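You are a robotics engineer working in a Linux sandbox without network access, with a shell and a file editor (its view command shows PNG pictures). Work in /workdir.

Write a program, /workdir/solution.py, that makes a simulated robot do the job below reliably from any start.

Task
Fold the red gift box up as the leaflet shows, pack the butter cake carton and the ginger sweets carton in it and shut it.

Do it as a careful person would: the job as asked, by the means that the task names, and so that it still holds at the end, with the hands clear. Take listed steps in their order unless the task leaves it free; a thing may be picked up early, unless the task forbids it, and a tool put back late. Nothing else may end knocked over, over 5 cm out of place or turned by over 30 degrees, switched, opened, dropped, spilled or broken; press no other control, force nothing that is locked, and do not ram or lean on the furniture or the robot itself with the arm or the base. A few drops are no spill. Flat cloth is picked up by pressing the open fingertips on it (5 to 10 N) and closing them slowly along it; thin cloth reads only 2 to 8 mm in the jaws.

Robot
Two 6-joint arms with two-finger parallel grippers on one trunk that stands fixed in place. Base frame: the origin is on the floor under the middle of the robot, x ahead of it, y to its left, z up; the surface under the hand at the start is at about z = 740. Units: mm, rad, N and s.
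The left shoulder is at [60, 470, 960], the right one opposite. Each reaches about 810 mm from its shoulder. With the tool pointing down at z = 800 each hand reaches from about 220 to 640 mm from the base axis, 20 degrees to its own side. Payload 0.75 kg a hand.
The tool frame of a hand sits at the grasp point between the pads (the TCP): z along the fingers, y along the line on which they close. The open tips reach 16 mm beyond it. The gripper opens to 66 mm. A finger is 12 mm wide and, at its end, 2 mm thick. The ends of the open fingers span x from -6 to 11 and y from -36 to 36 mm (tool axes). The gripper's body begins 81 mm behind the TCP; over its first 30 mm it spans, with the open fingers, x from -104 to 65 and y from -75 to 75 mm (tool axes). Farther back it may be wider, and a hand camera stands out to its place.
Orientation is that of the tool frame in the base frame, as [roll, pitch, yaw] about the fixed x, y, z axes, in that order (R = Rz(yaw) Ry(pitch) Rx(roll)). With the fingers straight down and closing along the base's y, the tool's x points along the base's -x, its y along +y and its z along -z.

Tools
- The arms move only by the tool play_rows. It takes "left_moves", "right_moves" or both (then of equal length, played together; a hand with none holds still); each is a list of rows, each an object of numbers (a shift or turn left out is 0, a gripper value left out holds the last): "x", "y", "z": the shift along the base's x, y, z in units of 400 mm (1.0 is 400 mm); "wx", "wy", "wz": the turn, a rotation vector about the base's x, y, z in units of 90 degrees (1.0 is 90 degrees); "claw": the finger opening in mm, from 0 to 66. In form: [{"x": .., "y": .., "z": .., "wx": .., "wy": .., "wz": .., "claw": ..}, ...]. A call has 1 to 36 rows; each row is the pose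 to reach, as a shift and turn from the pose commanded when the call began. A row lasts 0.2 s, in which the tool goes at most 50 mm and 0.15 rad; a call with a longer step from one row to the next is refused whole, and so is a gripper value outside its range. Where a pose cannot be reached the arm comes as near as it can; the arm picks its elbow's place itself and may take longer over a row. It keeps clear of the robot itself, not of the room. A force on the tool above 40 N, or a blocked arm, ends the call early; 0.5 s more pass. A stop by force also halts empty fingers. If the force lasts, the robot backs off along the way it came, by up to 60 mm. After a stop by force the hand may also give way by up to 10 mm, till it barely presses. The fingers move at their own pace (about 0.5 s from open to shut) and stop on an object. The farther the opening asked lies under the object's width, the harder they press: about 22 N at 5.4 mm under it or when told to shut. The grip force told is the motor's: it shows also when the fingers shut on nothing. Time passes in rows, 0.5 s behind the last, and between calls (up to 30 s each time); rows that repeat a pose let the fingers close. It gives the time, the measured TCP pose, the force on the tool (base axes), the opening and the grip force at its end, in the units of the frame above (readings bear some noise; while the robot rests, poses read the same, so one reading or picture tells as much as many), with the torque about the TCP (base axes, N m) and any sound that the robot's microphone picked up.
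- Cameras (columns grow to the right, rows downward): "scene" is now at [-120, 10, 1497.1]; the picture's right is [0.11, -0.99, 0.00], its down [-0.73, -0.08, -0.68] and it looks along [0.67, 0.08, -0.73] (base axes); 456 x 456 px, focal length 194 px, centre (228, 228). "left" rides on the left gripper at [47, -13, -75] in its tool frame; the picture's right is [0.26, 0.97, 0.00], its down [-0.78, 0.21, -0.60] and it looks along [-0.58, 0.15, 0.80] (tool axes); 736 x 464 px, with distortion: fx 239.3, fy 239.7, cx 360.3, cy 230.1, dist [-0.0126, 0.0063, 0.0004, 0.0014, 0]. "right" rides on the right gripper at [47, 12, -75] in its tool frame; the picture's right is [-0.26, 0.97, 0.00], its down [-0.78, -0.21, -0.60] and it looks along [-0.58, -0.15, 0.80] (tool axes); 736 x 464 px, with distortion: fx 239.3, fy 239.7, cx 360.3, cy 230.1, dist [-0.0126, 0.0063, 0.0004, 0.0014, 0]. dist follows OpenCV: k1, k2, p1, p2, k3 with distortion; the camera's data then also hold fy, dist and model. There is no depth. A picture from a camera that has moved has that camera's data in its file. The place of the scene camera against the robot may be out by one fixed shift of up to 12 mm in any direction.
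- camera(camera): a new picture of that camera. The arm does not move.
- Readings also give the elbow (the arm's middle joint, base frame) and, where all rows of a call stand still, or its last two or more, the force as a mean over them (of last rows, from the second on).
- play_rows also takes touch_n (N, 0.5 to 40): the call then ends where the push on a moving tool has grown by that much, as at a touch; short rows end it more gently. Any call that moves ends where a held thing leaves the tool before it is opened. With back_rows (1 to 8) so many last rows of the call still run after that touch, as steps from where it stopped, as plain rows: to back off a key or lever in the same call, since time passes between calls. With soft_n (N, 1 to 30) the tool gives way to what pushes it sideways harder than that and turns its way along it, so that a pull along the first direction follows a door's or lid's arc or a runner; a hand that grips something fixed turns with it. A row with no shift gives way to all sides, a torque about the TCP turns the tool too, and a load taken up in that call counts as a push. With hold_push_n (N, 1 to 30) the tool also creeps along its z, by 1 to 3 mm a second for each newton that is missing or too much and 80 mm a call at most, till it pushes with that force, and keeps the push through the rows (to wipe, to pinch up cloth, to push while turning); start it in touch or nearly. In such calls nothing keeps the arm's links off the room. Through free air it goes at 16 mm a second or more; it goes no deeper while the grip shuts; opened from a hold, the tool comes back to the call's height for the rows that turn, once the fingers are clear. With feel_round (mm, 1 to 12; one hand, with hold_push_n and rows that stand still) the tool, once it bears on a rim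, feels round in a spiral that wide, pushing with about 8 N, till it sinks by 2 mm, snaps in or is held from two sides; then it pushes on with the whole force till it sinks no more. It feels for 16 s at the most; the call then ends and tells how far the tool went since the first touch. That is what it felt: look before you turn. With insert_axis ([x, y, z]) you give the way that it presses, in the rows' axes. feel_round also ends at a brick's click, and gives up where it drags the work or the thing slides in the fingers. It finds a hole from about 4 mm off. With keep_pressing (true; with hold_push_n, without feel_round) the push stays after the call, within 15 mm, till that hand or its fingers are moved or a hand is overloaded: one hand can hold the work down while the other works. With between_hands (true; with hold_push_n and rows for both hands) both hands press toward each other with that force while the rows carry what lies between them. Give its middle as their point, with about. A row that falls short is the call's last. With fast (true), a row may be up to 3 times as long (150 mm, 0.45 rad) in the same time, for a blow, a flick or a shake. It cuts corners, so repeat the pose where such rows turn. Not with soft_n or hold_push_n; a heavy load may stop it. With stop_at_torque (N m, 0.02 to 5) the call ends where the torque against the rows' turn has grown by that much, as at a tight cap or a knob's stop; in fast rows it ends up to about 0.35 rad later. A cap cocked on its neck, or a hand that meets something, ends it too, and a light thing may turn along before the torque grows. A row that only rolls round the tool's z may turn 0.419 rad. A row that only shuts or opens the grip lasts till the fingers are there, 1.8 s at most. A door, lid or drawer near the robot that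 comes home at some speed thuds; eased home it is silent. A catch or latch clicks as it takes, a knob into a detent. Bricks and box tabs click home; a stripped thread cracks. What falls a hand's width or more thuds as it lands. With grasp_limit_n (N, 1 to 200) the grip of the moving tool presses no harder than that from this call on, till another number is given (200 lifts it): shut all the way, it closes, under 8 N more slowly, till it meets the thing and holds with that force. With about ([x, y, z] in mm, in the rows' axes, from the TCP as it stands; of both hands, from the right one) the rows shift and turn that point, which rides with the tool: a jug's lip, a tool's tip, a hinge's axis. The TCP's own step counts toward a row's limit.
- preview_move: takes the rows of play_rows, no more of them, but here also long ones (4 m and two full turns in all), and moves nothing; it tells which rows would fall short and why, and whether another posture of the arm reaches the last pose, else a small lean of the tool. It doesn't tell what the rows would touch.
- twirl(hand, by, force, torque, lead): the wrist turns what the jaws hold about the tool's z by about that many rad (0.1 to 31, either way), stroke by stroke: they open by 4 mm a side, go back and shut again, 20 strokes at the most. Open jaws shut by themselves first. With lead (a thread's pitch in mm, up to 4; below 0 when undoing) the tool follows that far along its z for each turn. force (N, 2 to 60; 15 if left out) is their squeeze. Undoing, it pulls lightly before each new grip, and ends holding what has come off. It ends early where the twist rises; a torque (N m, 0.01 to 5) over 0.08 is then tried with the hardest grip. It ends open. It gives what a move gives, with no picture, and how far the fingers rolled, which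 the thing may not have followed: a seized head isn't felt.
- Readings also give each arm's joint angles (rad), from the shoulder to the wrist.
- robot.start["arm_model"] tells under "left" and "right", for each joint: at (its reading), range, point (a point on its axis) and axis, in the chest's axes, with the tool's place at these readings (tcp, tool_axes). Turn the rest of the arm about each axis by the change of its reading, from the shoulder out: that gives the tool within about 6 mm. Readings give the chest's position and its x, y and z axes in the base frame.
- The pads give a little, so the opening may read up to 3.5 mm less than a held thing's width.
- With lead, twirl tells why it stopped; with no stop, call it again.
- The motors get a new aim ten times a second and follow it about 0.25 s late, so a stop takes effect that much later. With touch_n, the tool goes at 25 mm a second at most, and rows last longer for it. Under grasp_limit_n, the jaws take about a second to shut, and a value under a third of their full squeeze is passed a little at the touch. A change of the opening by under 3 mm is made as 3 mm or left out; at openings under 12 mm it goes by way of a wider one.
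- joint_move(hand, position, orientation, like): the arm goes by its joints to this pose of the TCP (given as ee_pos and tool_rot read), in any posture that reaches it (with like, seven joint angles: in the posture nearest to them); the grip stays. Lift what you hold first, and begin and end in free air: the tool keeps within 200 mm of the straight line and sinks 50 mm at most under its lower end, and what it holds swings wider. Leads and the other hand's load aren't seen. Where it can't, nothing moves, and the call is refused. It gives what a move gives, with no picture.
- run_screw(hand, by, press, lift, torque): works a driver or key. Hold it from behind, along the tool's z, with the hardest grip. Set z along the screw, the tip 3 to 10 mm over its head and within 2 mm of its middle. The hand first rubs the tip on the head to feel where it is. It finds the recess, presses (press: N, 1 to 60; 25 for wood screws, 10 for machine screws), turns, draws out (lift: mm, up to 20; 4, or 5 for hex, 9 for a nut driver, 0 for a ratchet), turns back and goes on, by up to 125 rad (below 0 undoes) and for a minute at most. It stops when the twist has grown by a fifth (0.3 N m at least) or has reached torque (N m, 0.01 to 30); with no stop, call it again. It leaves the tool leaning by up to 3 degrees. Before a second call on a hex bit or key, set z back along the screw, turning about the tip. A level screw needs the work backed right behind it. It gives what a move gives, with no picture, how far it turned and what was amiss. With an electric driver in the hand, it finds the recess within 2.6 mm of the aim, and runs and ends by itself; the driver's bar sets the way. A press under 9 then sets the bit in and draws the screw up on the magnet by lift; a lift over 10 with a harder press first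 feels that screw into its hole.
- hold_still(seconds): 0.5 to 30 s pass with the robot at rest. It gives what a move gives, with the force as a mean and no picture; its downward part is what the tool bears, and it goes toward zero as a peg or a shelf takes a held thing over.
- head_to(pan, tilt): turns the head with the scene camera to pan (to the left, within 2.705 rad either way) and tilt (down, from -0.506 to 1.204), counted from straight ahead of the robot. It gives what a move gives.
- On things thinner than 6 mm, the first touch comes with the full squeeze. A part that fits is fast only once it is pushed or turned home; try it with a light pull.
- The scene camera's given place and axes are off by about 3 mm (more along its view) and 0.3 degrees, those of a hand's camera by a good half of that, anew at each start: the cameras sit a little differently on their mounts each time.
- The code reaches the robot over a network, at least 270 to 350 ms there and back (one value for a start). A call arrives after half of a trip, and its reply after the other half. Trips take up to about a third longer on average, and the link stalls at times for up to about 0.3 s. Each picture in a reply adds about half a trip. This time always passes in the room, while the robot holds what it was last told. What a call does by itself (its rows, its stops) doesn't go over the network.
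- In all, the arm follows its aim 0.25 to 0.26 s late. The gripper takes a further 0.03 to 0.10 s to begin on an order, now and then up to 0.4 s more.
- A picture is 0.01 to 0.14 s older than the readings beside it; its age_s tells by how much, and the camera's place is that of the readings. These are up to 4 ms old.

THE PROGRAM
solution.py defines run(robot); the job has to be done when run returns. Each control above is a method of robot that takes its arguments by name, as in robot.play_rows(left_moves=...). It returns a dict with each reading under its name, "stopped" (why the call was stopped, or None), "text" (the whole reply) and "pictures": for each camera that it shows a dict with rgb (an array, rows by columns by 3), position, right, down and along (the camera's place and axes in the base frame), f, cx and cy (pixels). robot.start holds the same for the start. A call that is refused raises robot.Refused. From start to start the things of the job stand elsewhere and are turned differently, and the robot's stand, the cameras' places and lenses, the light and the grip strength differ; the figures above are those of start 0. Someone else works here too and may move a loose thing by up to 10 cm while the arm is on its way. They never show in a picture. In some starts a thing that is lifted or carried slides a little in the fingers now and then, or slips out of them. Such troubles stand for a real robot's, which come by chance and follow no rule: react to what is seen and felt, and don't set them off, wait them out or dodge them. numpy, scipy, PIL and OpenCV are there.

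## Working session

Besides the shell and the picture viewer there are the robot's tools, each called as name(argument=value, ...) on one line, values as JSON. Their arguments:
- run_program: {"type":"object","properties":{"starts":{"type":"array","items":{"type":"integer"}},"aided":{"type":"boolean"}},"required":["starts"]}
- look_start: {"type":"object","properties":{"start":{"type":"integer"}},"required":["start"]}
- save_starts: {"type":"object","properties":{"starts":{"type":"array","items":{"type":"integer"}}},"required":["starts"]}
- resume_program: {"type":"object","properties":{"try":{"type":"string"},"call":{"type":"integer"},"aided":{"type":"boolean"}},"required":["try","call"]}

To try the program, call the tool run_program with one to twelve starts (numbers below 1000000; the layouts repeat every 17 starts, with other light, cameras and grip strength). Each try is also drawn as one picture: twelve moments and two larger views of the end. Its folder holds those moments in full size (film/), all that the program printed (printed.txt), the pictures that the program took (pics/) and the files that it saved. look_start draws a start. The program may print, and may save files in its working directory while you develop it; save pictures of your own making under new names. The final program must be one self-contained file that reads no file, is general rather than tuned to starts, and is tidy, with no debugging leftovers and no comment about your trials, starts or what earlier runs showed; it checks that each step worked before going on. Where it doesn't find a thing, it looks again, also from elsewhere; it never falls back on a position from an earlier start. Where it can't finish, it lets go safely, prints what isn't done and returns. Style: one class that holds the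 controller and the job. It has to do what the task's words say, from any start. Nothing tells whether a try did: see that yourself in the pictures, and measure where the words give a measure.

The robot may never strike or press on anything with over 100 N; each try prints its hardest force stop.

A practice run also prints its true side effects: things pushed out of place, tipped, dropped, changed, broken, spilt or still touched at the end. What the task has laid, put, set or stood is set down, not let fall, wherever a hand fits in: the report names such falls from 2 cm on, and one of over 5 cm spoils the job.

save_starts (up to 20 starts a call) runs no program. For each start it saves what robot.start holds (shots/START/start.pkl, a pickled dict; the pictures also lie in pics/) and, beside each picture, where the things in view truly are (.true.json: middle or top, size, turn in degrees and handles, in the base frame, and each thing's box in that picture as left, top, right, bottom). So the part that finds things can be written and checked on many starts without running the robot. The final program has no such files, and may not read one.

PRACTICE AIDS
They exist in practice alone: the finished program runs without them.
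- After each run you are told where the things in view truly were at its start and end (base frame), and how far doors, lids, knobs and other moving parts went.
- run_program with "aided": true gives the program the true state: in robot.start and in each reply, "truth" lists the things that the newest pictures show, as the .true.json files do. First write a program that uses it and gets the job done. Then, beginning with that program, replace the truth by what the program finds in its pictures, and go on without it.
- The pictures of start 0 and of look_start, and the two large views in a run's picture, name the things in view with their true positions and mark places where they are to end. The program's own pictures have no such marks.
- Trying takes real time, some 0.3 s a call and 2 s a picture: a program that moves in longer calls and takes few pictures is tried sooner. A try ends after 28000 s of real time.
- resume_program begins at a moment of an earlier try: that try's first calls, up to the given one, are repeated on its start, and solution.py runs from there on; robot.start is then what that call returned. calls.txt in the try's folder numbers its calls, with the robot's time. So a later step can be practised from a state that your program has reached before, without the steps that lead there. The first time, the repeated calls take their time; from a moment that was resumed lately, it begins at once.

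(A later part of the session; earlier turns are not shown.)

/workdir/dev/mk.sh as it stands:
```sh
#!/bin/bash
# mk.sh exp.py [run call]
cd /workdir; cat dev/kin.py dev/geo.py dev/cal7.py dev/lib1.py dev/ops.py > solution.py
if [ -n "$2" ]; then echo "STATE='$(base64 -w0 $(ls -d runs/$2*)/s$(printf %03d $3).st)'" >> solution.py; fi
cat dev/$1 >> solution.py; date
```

```bash
cd /workdir; cat src/e_job.py; cat t/x2.py; cat t/mk.sh t/lg.sh
```

```text
    # ------------------------------------------------------------ holding the box

    def rest(self, *hands):
        """Lets go of the box and takes the hands to where their cameras overlook it."""
        for hand in hands:
            if self.duty[hand]:
                self.shift(hand, (TABLE + 115 - self.goal[hand].point[2]) * UP)
                self.duty[hand] = None
            if not self.resting(hand):
                self.travel(hand, LOOKOUT[hand])

    def resting(self, hand):
        return self.goal[hand] is LOOKOUT[hand]

    def pin(self, hand, spot, firm=14):
        """Pins the card to the table with the fingertips."""
        x, y, heading, tilt = spot

        def at(height, push=0):
            return hand_pose(self.box, hand, [x, y, 3 + height], aim(heading, tilt, 180), force=-push * UP)

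        if self.duty[hand] != spot:
            self.travel(hand, at(115))
            self.look()
            self.duty[hand] = spot
            self.go(hand, [at(115), at(14)])
        self.go(hand, [at(14), at(2)] + [at(0, share * firm) for share in (0.25, 0.5, 0.75, 1)], 8)

    def hold(self, hand, spot, place):
        """Has one hand pin the box at a place on the table, sliding it there if need be."""
        if self.duty[hand] != spot:
            self.rest(*HANDS)
            self.pin(hand, spot)
        for _ in range(3):
            if apart(self.box, place) > 8:
                self.slide([hand], {**place, "yaw": self.box["yaw"]})
                self.shift(hand, 18 * UP)
                self.look()
                self.pin(hand, spot)
        self.look()

    def slide(self, hands, place):
        """Moves hands that hold the box so that it comes to a place on the table."""
        middle = np.array([self.box["x"], self.box["y"], 0])
        way = np.array([place[key] - self.box[key] for key in ("x", "y", "yaw")])
        way += np.clip(way, -DRAG_LAG, DRAG_LAG)
        self.box.update(place)

        def carried(pose, x, y, yaw):
            return pose._replace(point=rot_z(yaw) @ (pose.point - middle) + middle + [x, y, 0],
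                                 axes=rot_z(yaw) @ pose.axes)

        self.move([{hand: carried(self.goal[hand], *(share * way)) for hand in hands}
                   for share in (0.25, 0.5, 0.75, 1)], 6)

    def square_blank(self):
        """Draws the flat blank to the middle with one hand and turns it square with both."""
        room = min(shape[:, 0].min() for shape in box_shapes(self.box)) - PLATFORM[:, 0].max()
        self.hold("left" if self.box["y"] > 0 else "right", ON_SIDE_WALL, {"x": self.box["x"] - max(room, 0), "y": 0})
        for _ in range(4):
            skew = self.box["yaw"] - NEAR_PLACE["yaw"]
            if abs(skew) < 2.5:
                break
            for hand in HANDS:
                self.pin(hand, ON_SIDE_WALL, 14 if skew * SIGN[hand] > 0 else 7)
            self.slide(HANDS, NEAR_PLACE)
            for hand in HANDS:
                self.shift(hand, 18 * UP)
            self.look()
        self.rest(*HANDS)

    # ------------------------------------------------------------ folding the tray

    def free_edge(self, hand, name, rise=0):
        """The middle of an ear's or side flap's cut edge and the panel's axes, as the left hand would meet them."""
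        panel = name.replace(hand, "left")
        folds = {fold.replace(hand, "left"): self.box[fold] for fold in FOLDS if OTHER[hand] not in fold}
        folds[panel] += rise
        outline = PANELS[panel].outline
        return outside(panel, folds, *outline[outline[:, 0] == outline[:, 0].min()].mean(0)), folded(folds)[panel][0]

    def flick(self, hand, name):
        """Presses a fingertip against a panel's cut edge and lifts it until it stays off the table."""
        pose = self.poser(hand)
        firm, last_tilt = (6, 14) if "ear" in name else (9, -12)
        height = max(self.free_edge(hand, name)[0][2], 0)

        def at(rise, inward=0, upward=0, shift=NOTHING):
            edge, axes = self.free_edge(hand, name, rise)
            tool = aim(0, blend([(15, 14), (60, last_tilt)], rise)[0], -90)
            return pose(np.maximum(edge + height * tool[:, 2], [-999, -999, 0]) + shift, tool, 66, 1,
                        axes @ [inward, 0, upward])

        self.travel(hand, at(0, shift=[-9, 0, 115]))
        self.go(hand, [at(0, shift=[-9, 0, 12])])
        self.go(hand, [at(0, 0, -1, [-7, 0, 0]), at(0, 0.3 * firm, -1), at(0, 0.6 * firm)], 4)
        self.go(hand, [at(rise, firm * min(1, 0.6 + rise / 75), firm * min(0.22, rise / 80))
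                       for rise in (5, 10, 15, 20, 30, 40, 50, 60)], 6)
        self.shift(hand, [-25, 0, 25])
        self.shift(hand, 40 * UP)

    def fold_wall(self, wall, place):
        """Takes the front or back wall by its lifted ear, brings the box to a place and folds the wall past upright."""
        pose, ear, side = self.poser("left"), f"left {wall} ear", PANELS[wall].outward[1]

        def grip(angle, claw=0):
            axes, shift = folded({wall: angle, ear: blend([(0, 48), (90, 0), (146, -25)], angle)[0]})[ear]
            return pose(axes @ [-110, 98 * side, 0] + shift, axes @ aim(-24 * side, 90, -90 * side), claw)

        def scoop(x, z):
            return pose([x, 98 * side, z], rot_y(48) @ aim(-24 * side, 90, -90 * side), 40, side)

        self.travel("left", scoop(-158, 90), flipped=True)
        self.go("left", [scoop(-158, 25)])
        self.go("left", [scoop(-152, 9), scoop(-128, 9), grip(0, 16)], 6)
        self.go("left", [grip(0)] * 4, grasp_limit_n=200)
        self.rest("right")
        self.go("left", [grip(angle) for angle in range(10, 81, 10)], 8)
        self.slide(["left"], place)
        self.go("left", [grip(angle) for angle in (90, 100, 110, 120, 130, 140, 148)], 7)
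        self.go("left", [grip(130), grip(115), grip(100), grip(90), grip(80), grip(78, 15), grip(75, 30)], 7)
        self.shift("left", [-70, -15 * side, 70])

    def fold_ear(self, hand, wall):
        """Folds an ear in against its wall, so that it springs back to a right angle, and stands the wall up again."""
        pose, ear, side = self.poser(hand), f"left {wall} ear", PANELS[wall].outward[1]

        def on(panel, angle, x, y, tool, gap=0, push=0, shift=NOTHING):
            point, way = against(panel, {wall: self.box[wall], panel: angle}, x, y * side, tool, gap=gap)
            return pose(point + tool[:, 2] * max(9 - point[2], 0) / tool[2, 2] + shift, tool, force=push * way)

        def on_ear(angle, **how):
            return on(ear, angle, -130, 74, aim(*blend(EAR_AIMS[wall], angle)), **how)

        def on_wall(angle, **how):
            return on(wall, angle, -79, 98, aim(-12, 58) if wall == "back" else aim(12, 42), **how)

        self.travel(hand, on_ear(0, gap=10, shift=[-45, -15 - 15 * side, 60]))
        self.go(hand, [on_ear(-10, gap=10, shift=[-40, 0, 10]), on_ear(-10, gap=8)])
        self.go(hand, [on_ear(angle, push=1 + angle / 90) for angle in (0, 20, 40, 60, 75, 90, 110, 130, 150, 160, 168)], 9)
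        self.go(hand, [on_ear(angle) for angle in (150, 130, 110, 90, 60)] + [on_wall(50, gap=3, shift=[-35, 0, 0])], 14)
        self.go(hand, [on_wall(50, gap=3), on_wall(70, push=1), on_wall(88, push=2), on_wall(68)], 9)
        self.shift(hand, [-75, 0, 55])

    def raise_side(self, hand):
        """Reaches under a side flap and folds the outer wall up."""
        pose = self.poser(hand)

        def at(outer, bend, radius, tilt=45, push=0, shift=NOTHING):
            folds = {"left outer": outer, "left top": 0.2 * bend, "left inner": 0.8 * bend}
            return pose(outside("left inner", folds, -INNER_HINGE - radius, -25) + shift, aim(0, tilt, -90), 66, 1,
                        push * rot_y(outer + bend)[:, 2])

        self.travel(hand, at(0, 0, 75, shift=80 * UP))
        self.go(hand, [at(0, 0, 75, shift=30 * UP), at(0, 0, 68, shift=9 * UP)], 12)
        self.go(hand, [at(0, 0, 48, shift=9 * UP), at(3, 25, 40), at(20, 32, 25, 45, 1), at(45, 34, 18, 50, 2),
                       at(60, 34, 16, 55, 2), at(75, 34, 14, 60, 2), at(90, 34, 12, 65, 2)], 8)
        self.go(hand, [at(75, 30, 14, 60), at(45, 25, 18, 55), at(45, 25, 18, 55, shift=[-70, 0, 10])], 14)

    def press_ears(self, hand):
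        """Presses down on the ears of one side, which pulls the front and back walls upright."""
        pose = self.poser(hand)

        def at(share, push=0, height=0):
            folds = {wall: self.box[wall] + share * (92 - self.box[wall]) for wall in WALLS}
            folds.update({f"left {wall} ear": 90 for wall in WALLS})
            front, back = (outside(f"left {wall} ear", folds, -134, 105.4 * PANELS[wall].outward[1]) for wall in WALLS)
            claw = min(back[1] - front[1], 66)
            return pose([-91, back[1] - claw / 2, (front[2] + back[2]) / 2 + height], rot_x(5) @ aim(0, 15), claw,
                        force=-push * UP)

        self.travel(hand, at(0, height=62))
        self.look()
        self.duty[hand] = "ears"
        self.go(hand, [at(0, height=62), at(0, height=10)])
        self.go(hand, [at(0, 2), at(0.2, 4), at(0.4, 5), at(0.6, 6), at(0.8, 8), at(1, 10)], 3)

    def press_ridge(self, hand, y=-15, claw=56):
        """Holds the box down by the top of a locked side wall."""
        pose = self.poser(hand)

        def at(x, height, tilt=70, push=0):
            return pose([x, y, height], aim(0, tilt), claw, force=-push * UP)

        self.travel(hand, at(-120, 120, 60))
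        self.look()
        self.duty[hand] = "ridge"
        self.go(hand, [at(-120, 120, 60), at(-78, 85)])
        self.go(hand, [at(-78, 72, push=4)] + [at(-78, 70, push=13)] * 2, 4)

    def lock_side(self, hand):
        """Rolls the inner wall over the ears and rocks it until its tabs click into the floor."""
        pose = self.poser(hand)

        def behind(outer, top, inner, radius=10, tilt=62, push=0, shift=NOTHING):
            folds = {"left outer": outer, "left top": top, "left inner": inner}
            point, way = against("left inner", folds, -INNER_HINGE - radius, -20, aim(0, tilt), 40)
            return pose(point + shift, aim(0, tilt), 40, force=push * way)

        def iron(x, z, push, inward, tilt):
            return pose([x, -20, z], aim(0, tilt), 40, force=[inward, 0, -push])

        def astride(x, z, tilt, push=0, claw=None, reach=None):
            claw = (x + 95.5) / cos_sin(tilt)[0] if claw is None else claw
            lean, = blend([(15, 14), (48, 0)], tilt)
            return pose([x, -20, z], rot_x(lean) @ aim(0, tilt, -90), claw, -1, -push * UP, reach)

        self.travel(hand, pose([-230, 0, 130], aim(0, 50), 40))
        self.go(hand, [behind(45, 3, 22, shift=[-45, 0, 25]), behind(45, 3, 22, shift=[-22, 0, 0])])
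        self.go(hand, [behind(45, 3, 22), behind(75, 8, 26, 12, 70, 2), behind(90, 12, 30, 14, 77, 4)], 10)
        self.go(hand, [iron(-76, 80, 6, 2, 77), iron(-74, 74, 12, 1, 77), iron(-73, 68, 16, 1, 62)], 4)
        self.go(hand, [iron(-73, 65, 17, 1, 55), iron(-74, 62, 17, 1, 47), iron(-76, 60, 17, 1, 40)], 4)
        self.go(hand, [iron(-76, 62, 10, 0, 40), iron(-76, 72, 3, 0, 45), iron(-85, 92, 0, 0, 55),
                       iron(-135, 92, 0, 0, 60), pose([-165, -20, 90], aim(0, 55, -30), 40),
                       astride(-150, 80, 50, claw=45)], 14)
        self.go(hand, [astride(-125, 78, 50, claw=45), astride(-100, 85, 50, claw=45), astride(-75, 80, 48, 1, 38),
                       astride(-66, 66, 28, 4)], 6)
        self.go(hand, [astride(-65, 56, 22, 6), astride(-66, 48, 15, 7), astride(-70, 42, 8, 7),
                       astride(-74, 32, 0, 4, 24), astride(-74, 24, -20, 2, 35)], 4)
        self.go(hand, [astride(-78, 24, -20, 4, 0, 28)] * 3, 5)
        clicks = self.clicks
        for _ in range(3):
            self.go(hand, [astride(-85, 24, -20, 2, 24), astride(-85, 24, 3, 2, 14)], 4)
            if self.clicks > clicks:
                break
            self.go(hand, [astride(-85, 24, 3, 4, 0, 10)] * 3, 5)
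            self.go(hand, [astride(-85, 24, -6, 10, 0, 12), astride(-85, 24, -16, 12, 0, 18)], 3)
        self.go(hand, [astride(-82, 24, -3, 2, 24)] * 2 + [astride(-75, 24, 0, 0, 30), astride(-75, 110, 0, 0, 30)], 10)
def run(robot):
    j=Dev(robot); r=j.robot; j.TRUST=True
    def T(w): log('==',w,r.calls,round(j.reading['time']),' '.join(f'{short(k)}={v:.0f}' for k,v in r.true.items() if abs(v)>2))
    def flick(h,n,*a):
        for i in range(3):
            j.flick(h,n); j.rest(h); j.look({n:25}); T('flick '+n)
            if j.free_edge(h,n)[0][2]>13: return
        raise RuntimeError('no lift')
    side=lambda h,*a:{f'{h} {n}':v for n,v in zip(('outer','top','inner'),a)}
    try:
        j.calibrate(); j.square_blank(); j.look(); T('drag')
        j.hold('right',ON_BACK_WALL,NEAR_PLACE); flick('left','left back ear',(-141.8,80),6)
        j.fold_wall('back',TURNED_PLACE); j.rest('left'); j.look({'back':70,'left back ear':-4}); T('back')
        j.hold('right',ON_FRONT_FLOOR,{'x':390+3.2*max(j.box['yaw']+110,0),'y':0}); flick('left','left front ear',(-141.8,-80),6); j.fold_wall('front',FAR_PLACE); j.rest('left'); j.look({'front':70,'left front ear':0}); T('front')
        require(min(j.box['front'],j.box['back'])>55,'walls')
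        for h,spot in(('left',BETWEEN_EARS),('right',BETWEEN_EARS)):
            for w in('back','front')[::SIGN[h]]: j.hold(OTHER[h],spot,FAR_PLACE if w=='front' else WORK_PLACE); j.fold_ear(h,w); j.rest(h); j.look({f'{h} {w} ear':88,w:72}); T('ear')
        for h in HANDS[::-1]:
            j.hold(OTHER[h],BETWEEN_EARS,WORK_PLACE); flick(h,h+' inner',(-223.4,0),9); j.raise_side(h); j.rest(h); j.look(side(h,45,2,23)); T('side')
        j.rest(*HANDS); j.look(); j.press_ears('right'); j.look({'front':88,'back':88}); T('press'); require(min(j.box['front'],j.box['back'])>82,'press'); j.lock_side('left'); j.rest(*HANDS); j.look(side('left',90,83,97)); T('lock')
        require(j.box['left outer']>80,'lock')
        j.press_ridge('left'); j.look(); j.lock_side('right'); j.rest(*HANDS); j.look(side('right',90,83,97)); T('lock')
    except RuntimeError as e: log('FAIL',e)
#!/bin/bash
# mk.sh exp.py [run call]
cd /workdir; cat src/[a-y]_*.py t/devtail.py > solution.py
if [ -n "$2" ]; then echo "STATE='$(base64 -w0 $(ls -d runs/$2*)/s$(printf %03d $3).st)'" >> solution.py; fi
cat t/$1 >> solution.py; python3 -m py_compile solution.py; date
#!/bin/bash
# lg.sh RUN FROMCALL [TOCALL] [grep -v pattern]
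D=/workdir/runs/$1; [ -d $D ] || D=$(ls -d /workdir/runs/$1*)
for d in $D; do echo "# $(basename $d)"; awk -v a=$2 -v b=${3:-9999} '{if($1+0>0)n=$1; if(n>=a&&n<=b)print}' $d/log.txt | sed 's/fold_//' | grep -Ev "${4:-zzzz}" | cut -c1-125; done 2>&1 | head -${N:-100}
```

run_program(starts=[0,1,14], aided=true)

```text
start 0: the program ran to its end; ended at 736 s after 381 calls; force stops 0; side effects: none; picture: runs/071_start0/film.png
truly, at the start (base frame, mm): red gift box middle [357.0, -31.0, 741.0], turned -112.0 degrees; butter cake carton middle [430.0, 350.0, 750.0], turned -140.0 degrees; red gift box inside top [361.0, -33.0, 743.0], turned -112.0 degrees; ginger sweets carton middle [431.0, -326.0, 749.0], turned 28.0 degrees; red gift box left front ear middle [319.0, 108.0, 741.0], turned to -0.0 degrees (shut 90.0, open 0.0); red gift box left outer wall middle [403.0, 85.0, 741.0], turned to -0.0 degrees (shut 90.0, open 0.0); red gift box left wall top middle [416.0, 118.0, 741.0], turned to 0.0 degrees (shut 90.0, open 0.0); red gift box left inner wall middle [428.0, 149.0, 741.0], turned to 0.0 degrees (shut 90.0, open 0.0); red gift box front wall middle [275.0, 1.0, 741.0], turned to 0.0 degrees (shut 90.0, open 0.0); red gift box right outer wall middle [311.0, -147.0, 741.0], turned to -0.0 degrees (shut 90.0, open 0.0); red gift box right wall top middle [298.0, -180.0, 741.0], turned to 0.0 degrees (shut 90.0, open 0.0); red gift box right back ear middle [395.0, -170.0, 741.0], turned to 0.0 degrees (shut 90.0, open 0.0); red gift box right inner wall middle [285.0, -212.0, 741.0], turned to 0.0 degrees (shut 90.0, open 0.0); red gift box left back ear middle [480.0, 44.0, 741.0], turned to 0.0 degrees (shut 90.0,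 open 0.0); red gift box right front ear middle [234.0, -106.0, 741.0], turned to -0.0 degrees (shut 90.0, open 0.0); red gift box back wall middle [439.0, -64.0, 741.0], turned to -0.0 degrees (shut 90.0, open 0.0)
truly, at the end (base frame, mm): red gift box middle [366.0, -13.0, 741.0], turned -86.0 degrees; butter cake carton middle [430.0, 350.0, 750.0], turned -140.0 degrees; red gift box inside top [370.0, -13.0, 743.0], turned -86.0 degrees; ginger sweets carton middle [431.0, -326.0, 749.0], turned 28.0 degrees; red gift box right lid wing middle [432.0, -115.0, 860.0], turned to -1.4 degrees (shut 90.0, open 0.0); red gift box left lid wing middle [418.0, 95.0, 860.0], turned to 0.5 degrees (shut 90.0, open 0.0); red gift box right wall top middle [371.0, -103.0, 805.0], turned to 81.5 degrees (shut 90.0, open 0.0); red gift box right outer wall middle [371.0, -107.0, 773.0], turned to 89.6 degrees (shut 90.0, open 0.0); red gift box left wall top middle [360.0, 77.0, 804.0], turned to 93.5 degrees (shut 90.0, open 0.0); red gift box right inner wall middle [371.0, -100.0, 775.0], turned to 97.8 degrees (shut 90.0, open 0.0); red gift box right front ear middle [340.0, -105.0, 772.0], turned to 89.5 degrees (shut 90.0, open 0.0); red gift box right back ear middle [403.0, -101.0, 772.0], turned to 89.5 degrees (shut 90.0, open 0.0); red gift box left outer wall middle [360.0, 80.0, 773.0], turned to 89.6 degrees (shut 90.0, open 0.0); red gift box left back ear middle [392.0, 79.0, 772.0], turned to 89.5 degrees (shut 90.0, open 0.0); red gift box left inner wall middle [360.0, 73.0, 773.0], turned to 85.8 degrees (shut 90.0, open 0.0); red gift box left front ear middle [328.0, 75.0, 772.0], turned to 89.5 degrees (shut 90.0, open 0.0)
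truly, parts that move: red gift box left front ear turns from 90 (shut) to 0 (open) degrees: -0 at the start, -22.1 to 172 on the way, 89.5 at the end; red gift box left outer wall turns from 90 (shut) to 0 (open) degrees: -0 at the start, -0 to 90.5 on the way, 89.6 at the end; red gift box left wall top turns from 90 (shut) to 0 (open) degrees: 0 at the start, 0 to 98 on the way, 93.5 at the end; red gift box left inner wall turns from 90 (shut) to 0 (open) degrees: 0 at the start, 0 to 110.6 on the way, 85.8 at the end; red gift box front wall turns from 90 (shut) to 0 (open) degrees: 0 at the start, 0 to 141.1 on the way, 89.4 at the end; red gift box right outer wall turns from 90 (shut) to 0 (open) degrees: -0 at the start, -0 to 90.5 on the way, 89.6 at the end; red gift box right wall top turns from 90 (shut) to 0 (open) degrees: 0 at the start, 0 to 98.7 on the way, 81.5 at the end; red gift box right back ear turns from 90 (shut) to 0 (open) degrees: 0 at the start, -6.6 to 162.8 on the way, 89.5 at the end

start 1: the program ran to its end; ended at 484 s after 259 calls; force stops 1, the hardest at 40 N; side effects: none; picture: runs/071_start1/film.png
truly, at the start (base frame, mm): red gift box middle [352.0, 19.0, 741.0], turned -60.0 degrees; butter cake carton middle [434.0, 337.0, 750.0], turned -26.0 degrees; red gift box inside top [355.0, 21.0, 743.0], turned -60.0 degrees; ginger sweets carton middle [429.0, -320.0, 749.0], turned 123.0 degrees; red gift box right front ear middle [335.0, -124.0, 741.0], turned to -0.0 degrees (shut 90.0, open 0.0); red gift box right outer wall middle [415.0, -89.0, 741.0], turned to -0.0 degrees (shut 90.0, open 0.0); red gift box right wall top middle [432.0, -119.0, 741.0], turned to 0.0 degrees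 (shut 90.0, open 0.0); red gift box front wall middle [276.0, -25.0, 741.0], turned to 0.0 degrees (shut 90.0, open 0.0); red gift box right inner wall middle [450.0, -148.0, 741.0], turned to 0.0 degrees (shut 90.0, open 0.0); red gift box left outer wall middle [289.0, 127.0, 741.0], turned to -0.0 degrees (shut 90.0, open 0.0); red gift box left back ear middle [369.0, 162.0, 741.0], turned to 0.0 degrees (shut 90.0, open 0.0); red gift box left wall top middle [271.0, 157.0, 741.0], turned to 0.0 degrees (shut 90.0, open 0.0); red gift box left inner wall middle [254.0, 187.0, 741.0], turned to 0.0 degrees (shut 90.0, open 0.0); red gift box right back ear middle [485.0, -36.0, 741.0], turned to 0.0 degrees (shut 90.0, open 0.0); red gift box back wall middle [428.0, 64.0, 741.0], turned to -0.0 degrees (shut 90.0, open 0.0); red gift box left front ear middle [219.0, 75.0, 741.0], turned to -0.0 degrees (shut 90.0, open 0.0)
truly, at the end (base frame, mm): red gift box middle [366.0, 7.0, 741.0], turned -90.0 degrees; butter cake carton middle [434.0, 337.0, 750.0], turned -26.0 degrees; red gift box inside top [370.0, 7.0, 743.0], turned -90.0 degrees; ginger sweets carton middle [429.0, -320.0, 749.0], turned 123.0 degrees; red gift box right inner wall middle [367.0, -187.0, 742.0], turned to -0.0 degrees (shut 90.0, open 0.0); red gift box right wall top middle [367.0, -153.0, 742.0], turned to 0.1 degrees (shut 90.0, open 0.0); red gift box left front ear middle [325.0, 98.0, 777.0], turned to 86.6 degrees (shut 90.0, open 0.0); red gift box left back ear middle [413.0, 98.0, 780.0], turned to 87.8 degrees (shut 90.0, open 0.0); red gift box right outer wall middle [367.0, -118.0, 742.0], turned to 0.1 degrees (shut 90.0, open 0.0); red gift box left outer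 wall middle [365.0, 132.0, 742.0], turned to 0.0 degrees (shut 90.0, open 0.0); red gift box front wall middle [301.0, 6.0, 772.0], turned to 74.7 degrees (shut 90.0, open 0.0); red gift box back wall middle [437.0, 7.0, 770.0], turned to 63.6 degrees (shut 90.0, open 0.0); red gift box left wall top middle [365.0, 167.0, 742.0], turned to 0.3 degrees (shut 90.0, open 0.0); red gift box right back ear middle [414.0, -86.0, 780.0], turned to 82.4 degrees (shut 90.0, open 0.0); red gift box right front ear middle [326.0, -83.0, 777.0], turned to 90.3 degrees (shut 90.0, open 0.0); red gift box left inner wall middle [365.0, 201.0, 742.0], turned to -0.0 degrees (shut 90.0, open 0.0)
truly, parts that move: red gift box right front ear turns from 90 (shut) to 0 (open) degrees: -0 at the start, -7.6 to 172 on the way, 90.3 at the end; red gift box right outer wall turns from 90 (shut) to 0 (open) degrees: -0 at the start, -0 to 0.1 on the way, 0.1 at the end; red gift box right wall top turns from 90 (shut) to 0 (open) degrees: 0 at the start, 0 to 0.2 on the way, 0.1 at the end; red gift box front wall turns from 90 (shut) to 0 (open) degrees: 0 at the start, 0 to 141.9 on the way, 74.7 at the end; red gift box right inner wall turns from 90 (shut) to 0 (open) degrees: 0 at the start, -0.1 to 0 on the way, -0 at the end; red gift box left outer wall turns from 90 (shut) to 0 (open) degrees: -0 at the start, -0 to 0.6 on the way, 0 at the end; red gift box left back ear turns from 90 (shut) to 0 (open) degrees: 0 at the start, -22.8 to 170.7 on the way, 87.8 at the end; red gift box left wall top turns from 90 (shut) to 0 (open) degrees: 0 at the start, 0 to 0.3 on the way, 0.3 at the end

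start 14: the program ran to its end; ended at 714 s after 369 calls; force stops 0; side effects: none; picture: runs/071_start14/film.png
truly, at the start (base frame, mm): red gift box middle [326.0, -22.0, 741.0], turned -64.0 degrees; butter cake carton middle [391.0, 305.0, 750.0], turned 162.0 degrees; red gift box inside top [329.0, -20.0, 743.0], turned -64.0 degrees; ginger sweets carton middle [339.0, -379.0, 749.0], turned 154.0 degrees; red gift box left back ear middle [352.0, 120.0, 741.0], turned to 0.0 degrees (shut 90.0, open 0.0); red gift box left outer wall middle [270.0, 90.0, 741.0], turned to -0.0 degrees (shut 90.0, open 0.0); red gift box left wall top middle [255.0, 122.0, 741.0], turned to 0.0 degrees (shut 90.0, open 0.0); red gift box left inner wall middle [240.0, 152.0, 741.0], turned to 0.0 degrees (shut 90.0, open 0.0); red gift box left lid wing middle [436.0, 150.0, 741.0], turned to 0.0 degrees (shut 90.0, open 0.0); red gift box back wall middle [405.0, 18.0, 741.0], turned to -0.0 degrees (shut 90.0, open 0.0); red gift box left front ear middle [197.0, 43.0, 741.0], turned to -0.0 degrees (shut 90.0, open 0.0); red gift box lid middle [482.0, 56.0, 741.0], turned to -0.0 degrees (shut 90.0, open 0.0); red gift box front wall middle [247.0, -61.0, 741.0], turned to 0.0 degrees (shut 90.0, open 0.0); red gift box tuck flap middle [556.0, 93.0, 741.0], turned to -0.0 degrees (shut 90.0, open 0.0); red gift box right back ear middle [454.0, -86.0, 741.0], turned to 0.0 degrees (shut 90.0, open 0.0); red gift box right front ear middle [299.0, -163.0, 741.0], turned to -0.0 degrees (shut 90.0, open 0.0)
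truly, at the end (base frame, mm): red gift box middle [363.0, 7.0, 741.0], turned -88.0 degrees; butter cake carton middle [391.0, 305.0, 750.0], turned 162.0 degrees; red gift box inside top [367.0, 7.0, 743.0], turned -88.0 degrees; ginger sweets carton middle [339.0, -379.0, 749.0], turned 154.0 degrees; red gift box left lid wing middle [418.0, 114.0, 860.0], turned to 0.6 degrees (shut 90.0, open 0.0); red gift box right lid wing middle [426.0, -97.0, 860.0], turned to -1.4 degrees (shut 90.0, open 0.0); red gift box left wall top middle [360.0, 97.0, 804.0], turned to 93.9 degrees (shut 90.0, open 0.0); red gift box right wall top middle [366.0, -84.0, 805.0], turned to 83.9 degrees (shut 90.0, open 0.0); red gift box left outer wall middle [360.0, 100.0, 773.0], turned to 89.6 degrees (shut 90.0, open 0.0); red gift box left back ear middle [392.0, 98.0, 772.0], turned to 89.5 degrees (shut 90.0, open 0.0); red gift box left inner wall middle [360.0, 93.0, 773.0], turned to 85.4 degrees (shut 90.0, open 0.0); red gift box right outer wall middle [366.0, -87.0, 773.0], turned to 89.6 degrees (shut 90.0, open 0.0); red gift box left front ear middle [328.0, 96.0, 772.0], turned to 89.5 degrees (shut 90.0, open 0.0); red gift box right back ear middle [398.0, -82.0, 772.0], turned to 89.5 degrees (shut 90.0, open 0.0); red gift box right inner wall middle [366.0, -80.0, 774.0], turned to 95.4 degrees (shut 90.0, open 0.0); red gift box right front ear middle [334.0, -85.0, 772.0], turned to 89.5 degrees (shut 90.0, open 0.0)
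truly, parts that move: red gift box left back ear turns from 90 (shut) to 0 (open) degrees: 0 at the start, -22.3 to 167.2 on the way, 89.5 at the end; red gift box left outer wall turns from 90 (shut) to 0 (open) degrees: -0 at the start, -0 to 91.7 on the way, 89.6 at the end; red gift box left wall top turns from 90 (shut) to 0 (open) degrees: 0 at the start, 0 to 94.7 on the way, 93.9 at the end; red gift box left inner wall turns from 90 (shut) to 0 (open) degrees: 0 at the start, 0 to 111.8 on the way, 85.4 at the end; red gift box left lid wing turns from 90 (shut) to 0 (open) degrees: 0 at the start, 0 to 0.6 on the way, 0.6 at the end; red gift box back wall turns from 90 (shut) to 0 (open) degrees: -0 at the start, -0 to 141.7 on the way, 89.3 at the end; red gift box left front ear turns from 90 (shut) to 0 (open) degrees: -0 at the start, -22.6 to 172 on the way, 89.5 at the end; red gift box lid turns from 90 (shut) to 0 (open) degrees: -0 at the start, -1.6 to -0 on the way, -1.5 at the end
```

```bash
cd /workdir; cat t/devtail.py; ls dev; wc -l dev/ops.py
```

```text
import pickle, base64, time, traceback, sys, zlib
np.set_printoptions(suppress=True, linewidth=220, precision=1)
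STATE = None
def log(*a):
    with open('log.txt', 'a') as f: print(*a, file=f)
def key_of(n):
    n = n.replace('red gift box ', '')
    for a, b in ((' wall top', ' top'), (' wall', ''), (' flap', ''), ('lid wing', 'wing')): n = n.replace(a, b)
    return n
def short(k): return k[0].upper() if ' ' not in k and k in PANELS else k if ' ' not in k else ''.join(w[0] for w in k.split())
class Spy:
    def __init__(s, robot):
        s.robot = robot; s.start = robot.start; s.Refused = robot.Refused; s.calls = 0; s.job = None
        s.true = {**dict.fromkeys(FOLDS, 0), 'x': 0, 'y': 0, 'yaw': 0, 'tilt': 0}; s.told = dict(s.true); s.things = {}; s.fresh = set(); s.note(robot.start)
    def note(s, r):
        s.fresh = set()
        for t in r.get('truth', []):
            if t['name'] == 'red gift box': s.true.update(x=t['centre'][0], y=t['centre'][1], yaw=t['yaw'], tilt=t['tilt'])
            elif 'now' in t: s.true[key_of(t['name'])] = t['now']; s.fresh.add(key_of(t['name']))
            else: s.things[t['name']] = t
    def news(s):
        c = [k for k in s.true if abs(s.true[k] - s.told[k]) > 1.4]; s.told.update({k: s.true[k] for k in c})
        return ' '.join(f'{short(k)}={s.true[k]:.0f}' for k in c)
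    def __getattr__(s, name):
        def f(**kw):
            try: r = getattr(s.robot, name)(**kw)
            except s.Refused as e: s.calls += 1; log(s.calls, 'REFUSED', name, str(e)[:160]); raise
            s.calls += 1; s.note(r)
            if name == 'camera':
                p = r['pictures'][kw['camera']]; j = s.job
                pickle.dump(dict(pictures=r['pictures'], true=dict(s.true), things=dict(s.things), last=j.reading, box=dict(j.box), offsets=j.offsets), open(f"p{s.calls:03d}_{kw['camera']}.pkl", 'wb'))
            else:
                extra = [l[:130] for l in r['text'].split('\n') if not l.startswith(('left_', 'right_', 'time', 'chest', 'head', 'left joints', 'right joints', 'stops so far'))]
                if extra: log(s.calls, '!!', name, extra)
            return r
        return f
class Dev(GiftBoxJob):
    def __init__(s, robot):
        spy = Spy(robot); super().__init__(spy); spy.job = s
        if STATE:
            a, b = pickle.loads(zlib.decompress(base64.b64decode(STATE))); s.__dict__.update(a); spy.__dict__.update(b); s.goal, s.command = ({h: LOOKOUT[h] if g is None else Pose(*g) for h, g in d.items()} for d in (s.goal, s.command))
    def save(s):
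        a = {k: v for k, v in s.__dict__.items() if k not in ('robot', 'views')}; a['goal'], a['command'] = ({h: None if g is LOOKOUT[h] else tuple(g) for h, g in d.items()} for d in (s.goal, s.command))
        a['reading'] = {k: v for k, v in s.reading.items() if k not in ('pictures', 'truth')}
        open(f's{s.robot.calls:03d}.st', 'wb').write(zlib.compress(pickle.dumps((a, {k: getattr(s.robot, k) for k in ('calls', 'true', 'told', 'things')}))))
    def where(s):
        f = sys._getframe(2)
        while f.f_code.co_name in ('go', 'shift', '<lambda>', 'settle'): f = f.f_back
        return f.f_code.co_name
    def move(s, targets, pace, **o):
        w = s.where()
        try: super().move(targets, pace, **o)
        finally:
          for hand, g in list(targets[-1].items())[:1 + (w == 'slide')]:
            p, R = forward(hand, s.true_joints(hand)); B = rot_z(s.box['yaw']) * [-SIGN[hand], 1, 1]; t = p + R @ g.pivot
            i = lambda v: ','.join(f'{x:.0f}'.replace('-0', '0') for x in v); n = s.robot.news()
            if n or w not in ('travel', 'rest', 'pin', 'hold'): log(s.robot.calls, w, hand[0].upper(), i((t - [s.box['x'], s.box['y'], TABLE]) @ B), 'e' + i((t - g.point) @ B), 'F' + i(np.array(s.reading[hand + '_contact_force']) @ B), f'c{s.opening(hand):.0f}', '|', n)
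        s.save()
    def travel(s, hand, pose, flipped=False):
        super().travel(hand, pose, flipped); n = s.robot.news(); s.save()
        if n: log(s.robot.calls, s.where(), 'TRAVEL', hand, n)
    TRUST = False
    def calibrate(s):
        super().calibrate(); s.bias = {k: s.box[k] - s.robot.true[k] for k in s.box}; log('cal', np.array([s.bias[k] for k in ('x', 'y', 'yaw')])); s.save()
    def look(s, expected=()):
        pickle.dump((dict(s.box), expected), open(f'l{s.robot.calls + 1:03d}.pkl', 'wb'))
        super().look(expected); T = s.robot.true
        bad = {short(k): round(s.box[k] - T[k] - s.bias[k]) for k in s.box if abs(s.box[k] - T[k] - s.bias[k]) > (8 if k in FOLDS else 2.5)}
        if bad and T['x']: log(s.robot.calls, 'LOOK off', bad)
        if s.TRUST: s.box.update({k: float(T[k]) for k in FOLDS})
        s.save()
ba.py
ba2.py
cal7.py
cam.py
dz.py
e1.py
e10.py
e11.py
e12.py
e13.py
e14.py
e15.py
e16.py
e17.py
e18.py
e19.py
e2.py
e20.py
e21.py
e22.py
e23.py
e24.py
e25.py
e26.py
e27.py
e28.py
e29.py
e3.py
e30.py
e31.py
e32.py
e33.py
e34.py
e35.py
e36.py
e37.py
e38.py
e39.py
e4.py
e5.py
e6.py
e7.py
e8.py
e9.py
fake.py
flat.py
geo.py
kin.py
lag.py
lib0.py
lib1.py
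mk.sh
old_front.txt
ops.py
opt.py
sheet.py
show.sh
140 dev/ops.py
```

```bash
cd /workdir; for s in 0 1 14; do grep -E "^==|FAIL|!!|REFUSED" runs/071_start$s/log.txt | cut -c1-170; echo; done; N=40 t/lg.sh 071_start1 235
```

```text
== drag 84 142 x=297 yaw=-91
== flick left back ear 101 172 lbe=29 x=297 yaw=-91
== back 128 230 B=70 lbe=4 x=341 yaw=-110
134 !! play_rows ["right hand out of reach, approached as far as the arm can: row 6 (row 6: the arm would meet the robot's body; short by 8.0 mm and "]
== flick left front ear 150 268 B=64 lfe=32 lbe=4 x=390 y=3 yaw=-109
== front 174 320 F=74 B=63 lfe=4 lbe=4 x=396 y=-3 yaw=-88
== ear 195 360 F=75 B=63 lfe=90 lbe=4 x=396 y=-3 yaw=-88
== ear 213 395 F=74 B=70 lfe=90 lbe=86 x=374 y=-6 yaw=-89
== ear 235 439 F=74 B=71 lfe=90 lbe=86 rbe=84 x=374 y=-6 yaw=-89
== ear 255 476 F=75 B=66 lfe=87 lbe=86 rfe=90 rbe=84 x=394 y=-5 yaw=-89
== flick right inner 271 504 F=74 B=64 lfe=87 lbe=86 rfe=90 rbe=84 ri=25 x=372 y=4 yaw=-88
== side 278 520 F=74 B=64 lfe=87 lbe=86 rfe=90 rbe=84 ro=42 ri=26 x=372 y=4 yaw=-88
== flick left inner 303 563 F=74 B=63 lfe=87 lbe=86 li=26 rfe=88 rbe=84 ro=41 ri=26 x=366 y=-4 yaw=-88
== side 310 579 F=74 B=63 lfe=90 lbe=86 lo=42 li=27 rfe=88 rbe=84 ro=41 ri=26 x=366 y=-4 yaw=-88
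== press 323 597 F=88 B=86 lfe=90 lbe=86 lo=42 li=27 rfe=92 rbe=87 ro=41 ri=26 x=366 y=-5 yaw=-88
336 !! play_rows ['heard: click, click']
== lock 347 660 F=91 B=88 lfe=90 lbe=90 lo=90 lt=80 li=99 rfe=90 rbe=84 ro=41 ri=26 x=365 y=-12 yaw=-86
369 !! play_rows ['heard: click, click']
== lock 381 734 F=89 B=89 lfe=90 lbe=90 lo=90 lt=94 li=86 rfe=90 rbe=90 ro=90 rt=82 ri=98 x=366 y=-13 yaw=-86

== drag 78 131 x=295 yaw=-89
== flick left back ear 95 160 lbe=28 x=295 yaw=-89
== back 122 219 B=70 lbe=4 x=334 y=6 yaw=-111
128 !! play_rows ["right hand out of reach, approached as far as the arm can: row 6 (row 6: the arm would meet the robot's body; short by 9.0 mm and "]
== flick left front ear 144 257 B=64 lfe=31 lbe=3 x=388 y=8 yaw=-110
== front 168 311 F=75 B=60 lfe=4 lbe=4 x=390 y=3 yaw=-88
== ear 189 351 F=75 B=60 lfe=90 lbe=4 x=391 y=3 yaw=-88
== ear 207 385 F=74 B=71 lfe=90 lbe=88 x=368 yaw=-90
== ear 229 428 F=74 B=69 lfe=90 lbe=88 rbe=83 x=369 yaw=-90
== ear 249 466 F=75 B=66 lfe=87 lbe=88 rfe=90 rbe=82 x=390 yaw=-90
259 !! play_rows ['stopped in row 7 (left hand): the force on the tool passed its limit at 40 N (the readings are from after the stop); the commanded']
FAIL a move was stopped: stopped in row 7 (left hand): the force on the tool passed its limit at 40 N (the readings are from after the stop); the commanded pose is now th

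== drag 78 130 x=293 y=-3 yaw=-90
== flick left back ear 95 160 lbe=27 x=293 y=-3 yaw=-90
== back 122 218 B=70 lbe=4 x=327 y=9 yaw=-114
128 !! play_rows ["right hand out of reach, approached as far as the arm can: row 5 (row 5: the arm would meet the robot's body; short by 3.0 mm and "]
== flick left front ear 144 256 B=64 lfe=30 lbe=3 x=386 y=3 yaw=-113
== front 168 309 F=75 B=63 lfe=4 lbe=4 x=391 yaw=-88
== ear 189 349 F=75 B=63 lfe=90 lbe=4 x=391 yaw=-88
== ear 207 384 F=74 B=70 lfe=90 lbe=86 x=369 y=-3 yaw=-89
== ear 229 426 F=74 B=71 lfe=90 lbe=86 rbe=84 x=369 y=-3 yaw=-89
== ear 249 465 F=75 B=67 lfe=87 lbe=86 rfe=90 rbe=84 x=387 y=-3 yaw=-89
== flick right inner 265 492 F=75 B=64 lfe=87 lbe=86 rfe=90 rbe=84 ri=25 x=364 y=6 yaw=-89
== side 272 509 F=75 B=64 lfe=87 lbe=86 rfe=90 rbe=84 ro=42 ri=27 x=365 y=6 yaw=-89
== flick left inner 292 544 F=75 B=64 lfe=87 lbe=86 li=25 rfe=90 rbe=84 ro=42 ri=27 x=365 y=6 yaw=-89
== side 299 561 F=75 B=64 lfe=89 lbe=86 lo=42 li=27 rfe=90 rbe=84 ro=42 ri=27 x=365 y=6 yaw=-89
== press 312 578 F=84 B=85 lfe=89 lbe=86 lo=41 li=27 rfe=93 rbe=87 ro=42 ri=27 x=364 y=5 yaw=-89
325 !! play_rows ['heard: click, click']
== lock 336 640 F=87 B=87 lfe=90 lbe=90 lo=90 lt=82 li=98 rfe=90 rbe=84 ro=41 ri=27 x=362 y=6 yaw=-88
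357 !! play_rows ['heard: click, click']
== lock 369 712 F=89 B=89 lfe=90 lbe=90 lo=90 lt=94 li=85 rfe=90 rbe=90 ro=90 rt=84 ri=95 x=363 y=7 yaw=-88

# 071_start1
240 ear R -126,-101,9 e-2,-1,0 F-6,-5,5 c0 | 
241 ear R -52,-56,19 e0,-6,-2 F-9,-5,4 c0 | F=54 rfe=172
242 ear R -115,-113,13 e-1,-1,4 F4,3,2 c0 | F=58 rfe=90
243 ear R -79,-90,34 e0,-1,2 F2,1,2 c0 | F=75
244 ear R -153,-90,91 e1,0,3 F7,6,-6 c0 | 
249 LOOK off {'rfe': -74}
== ear 249 466 F=75 B=66 lfe=87 lbe=88 rfe=90 rbe=82 x=390 yaw=-90
250 slide L -62,2,4 e-3,8,1 F10,12,11 c0 | B=64 x=369 y=8
251 hold L -62,-8,14 e-3,-2,-7 F3,2,-6 c0 | x=366 y=6
258 flick R -231,-2,12 e1,-2,0 F3,3,4 c65 | 
259 !! play_rows ['stopped in row 7 (left hand): the force on the tool passed its limit at 40 N (the readings are from after 
259 flick R -222,-2,1 e1,-2,1 F4,1,-1 c65 | 
FAIL a move was stopped: stopped in row 7 (left hand): the force on the tool passed its limit at 40 N (the readings are from 
```

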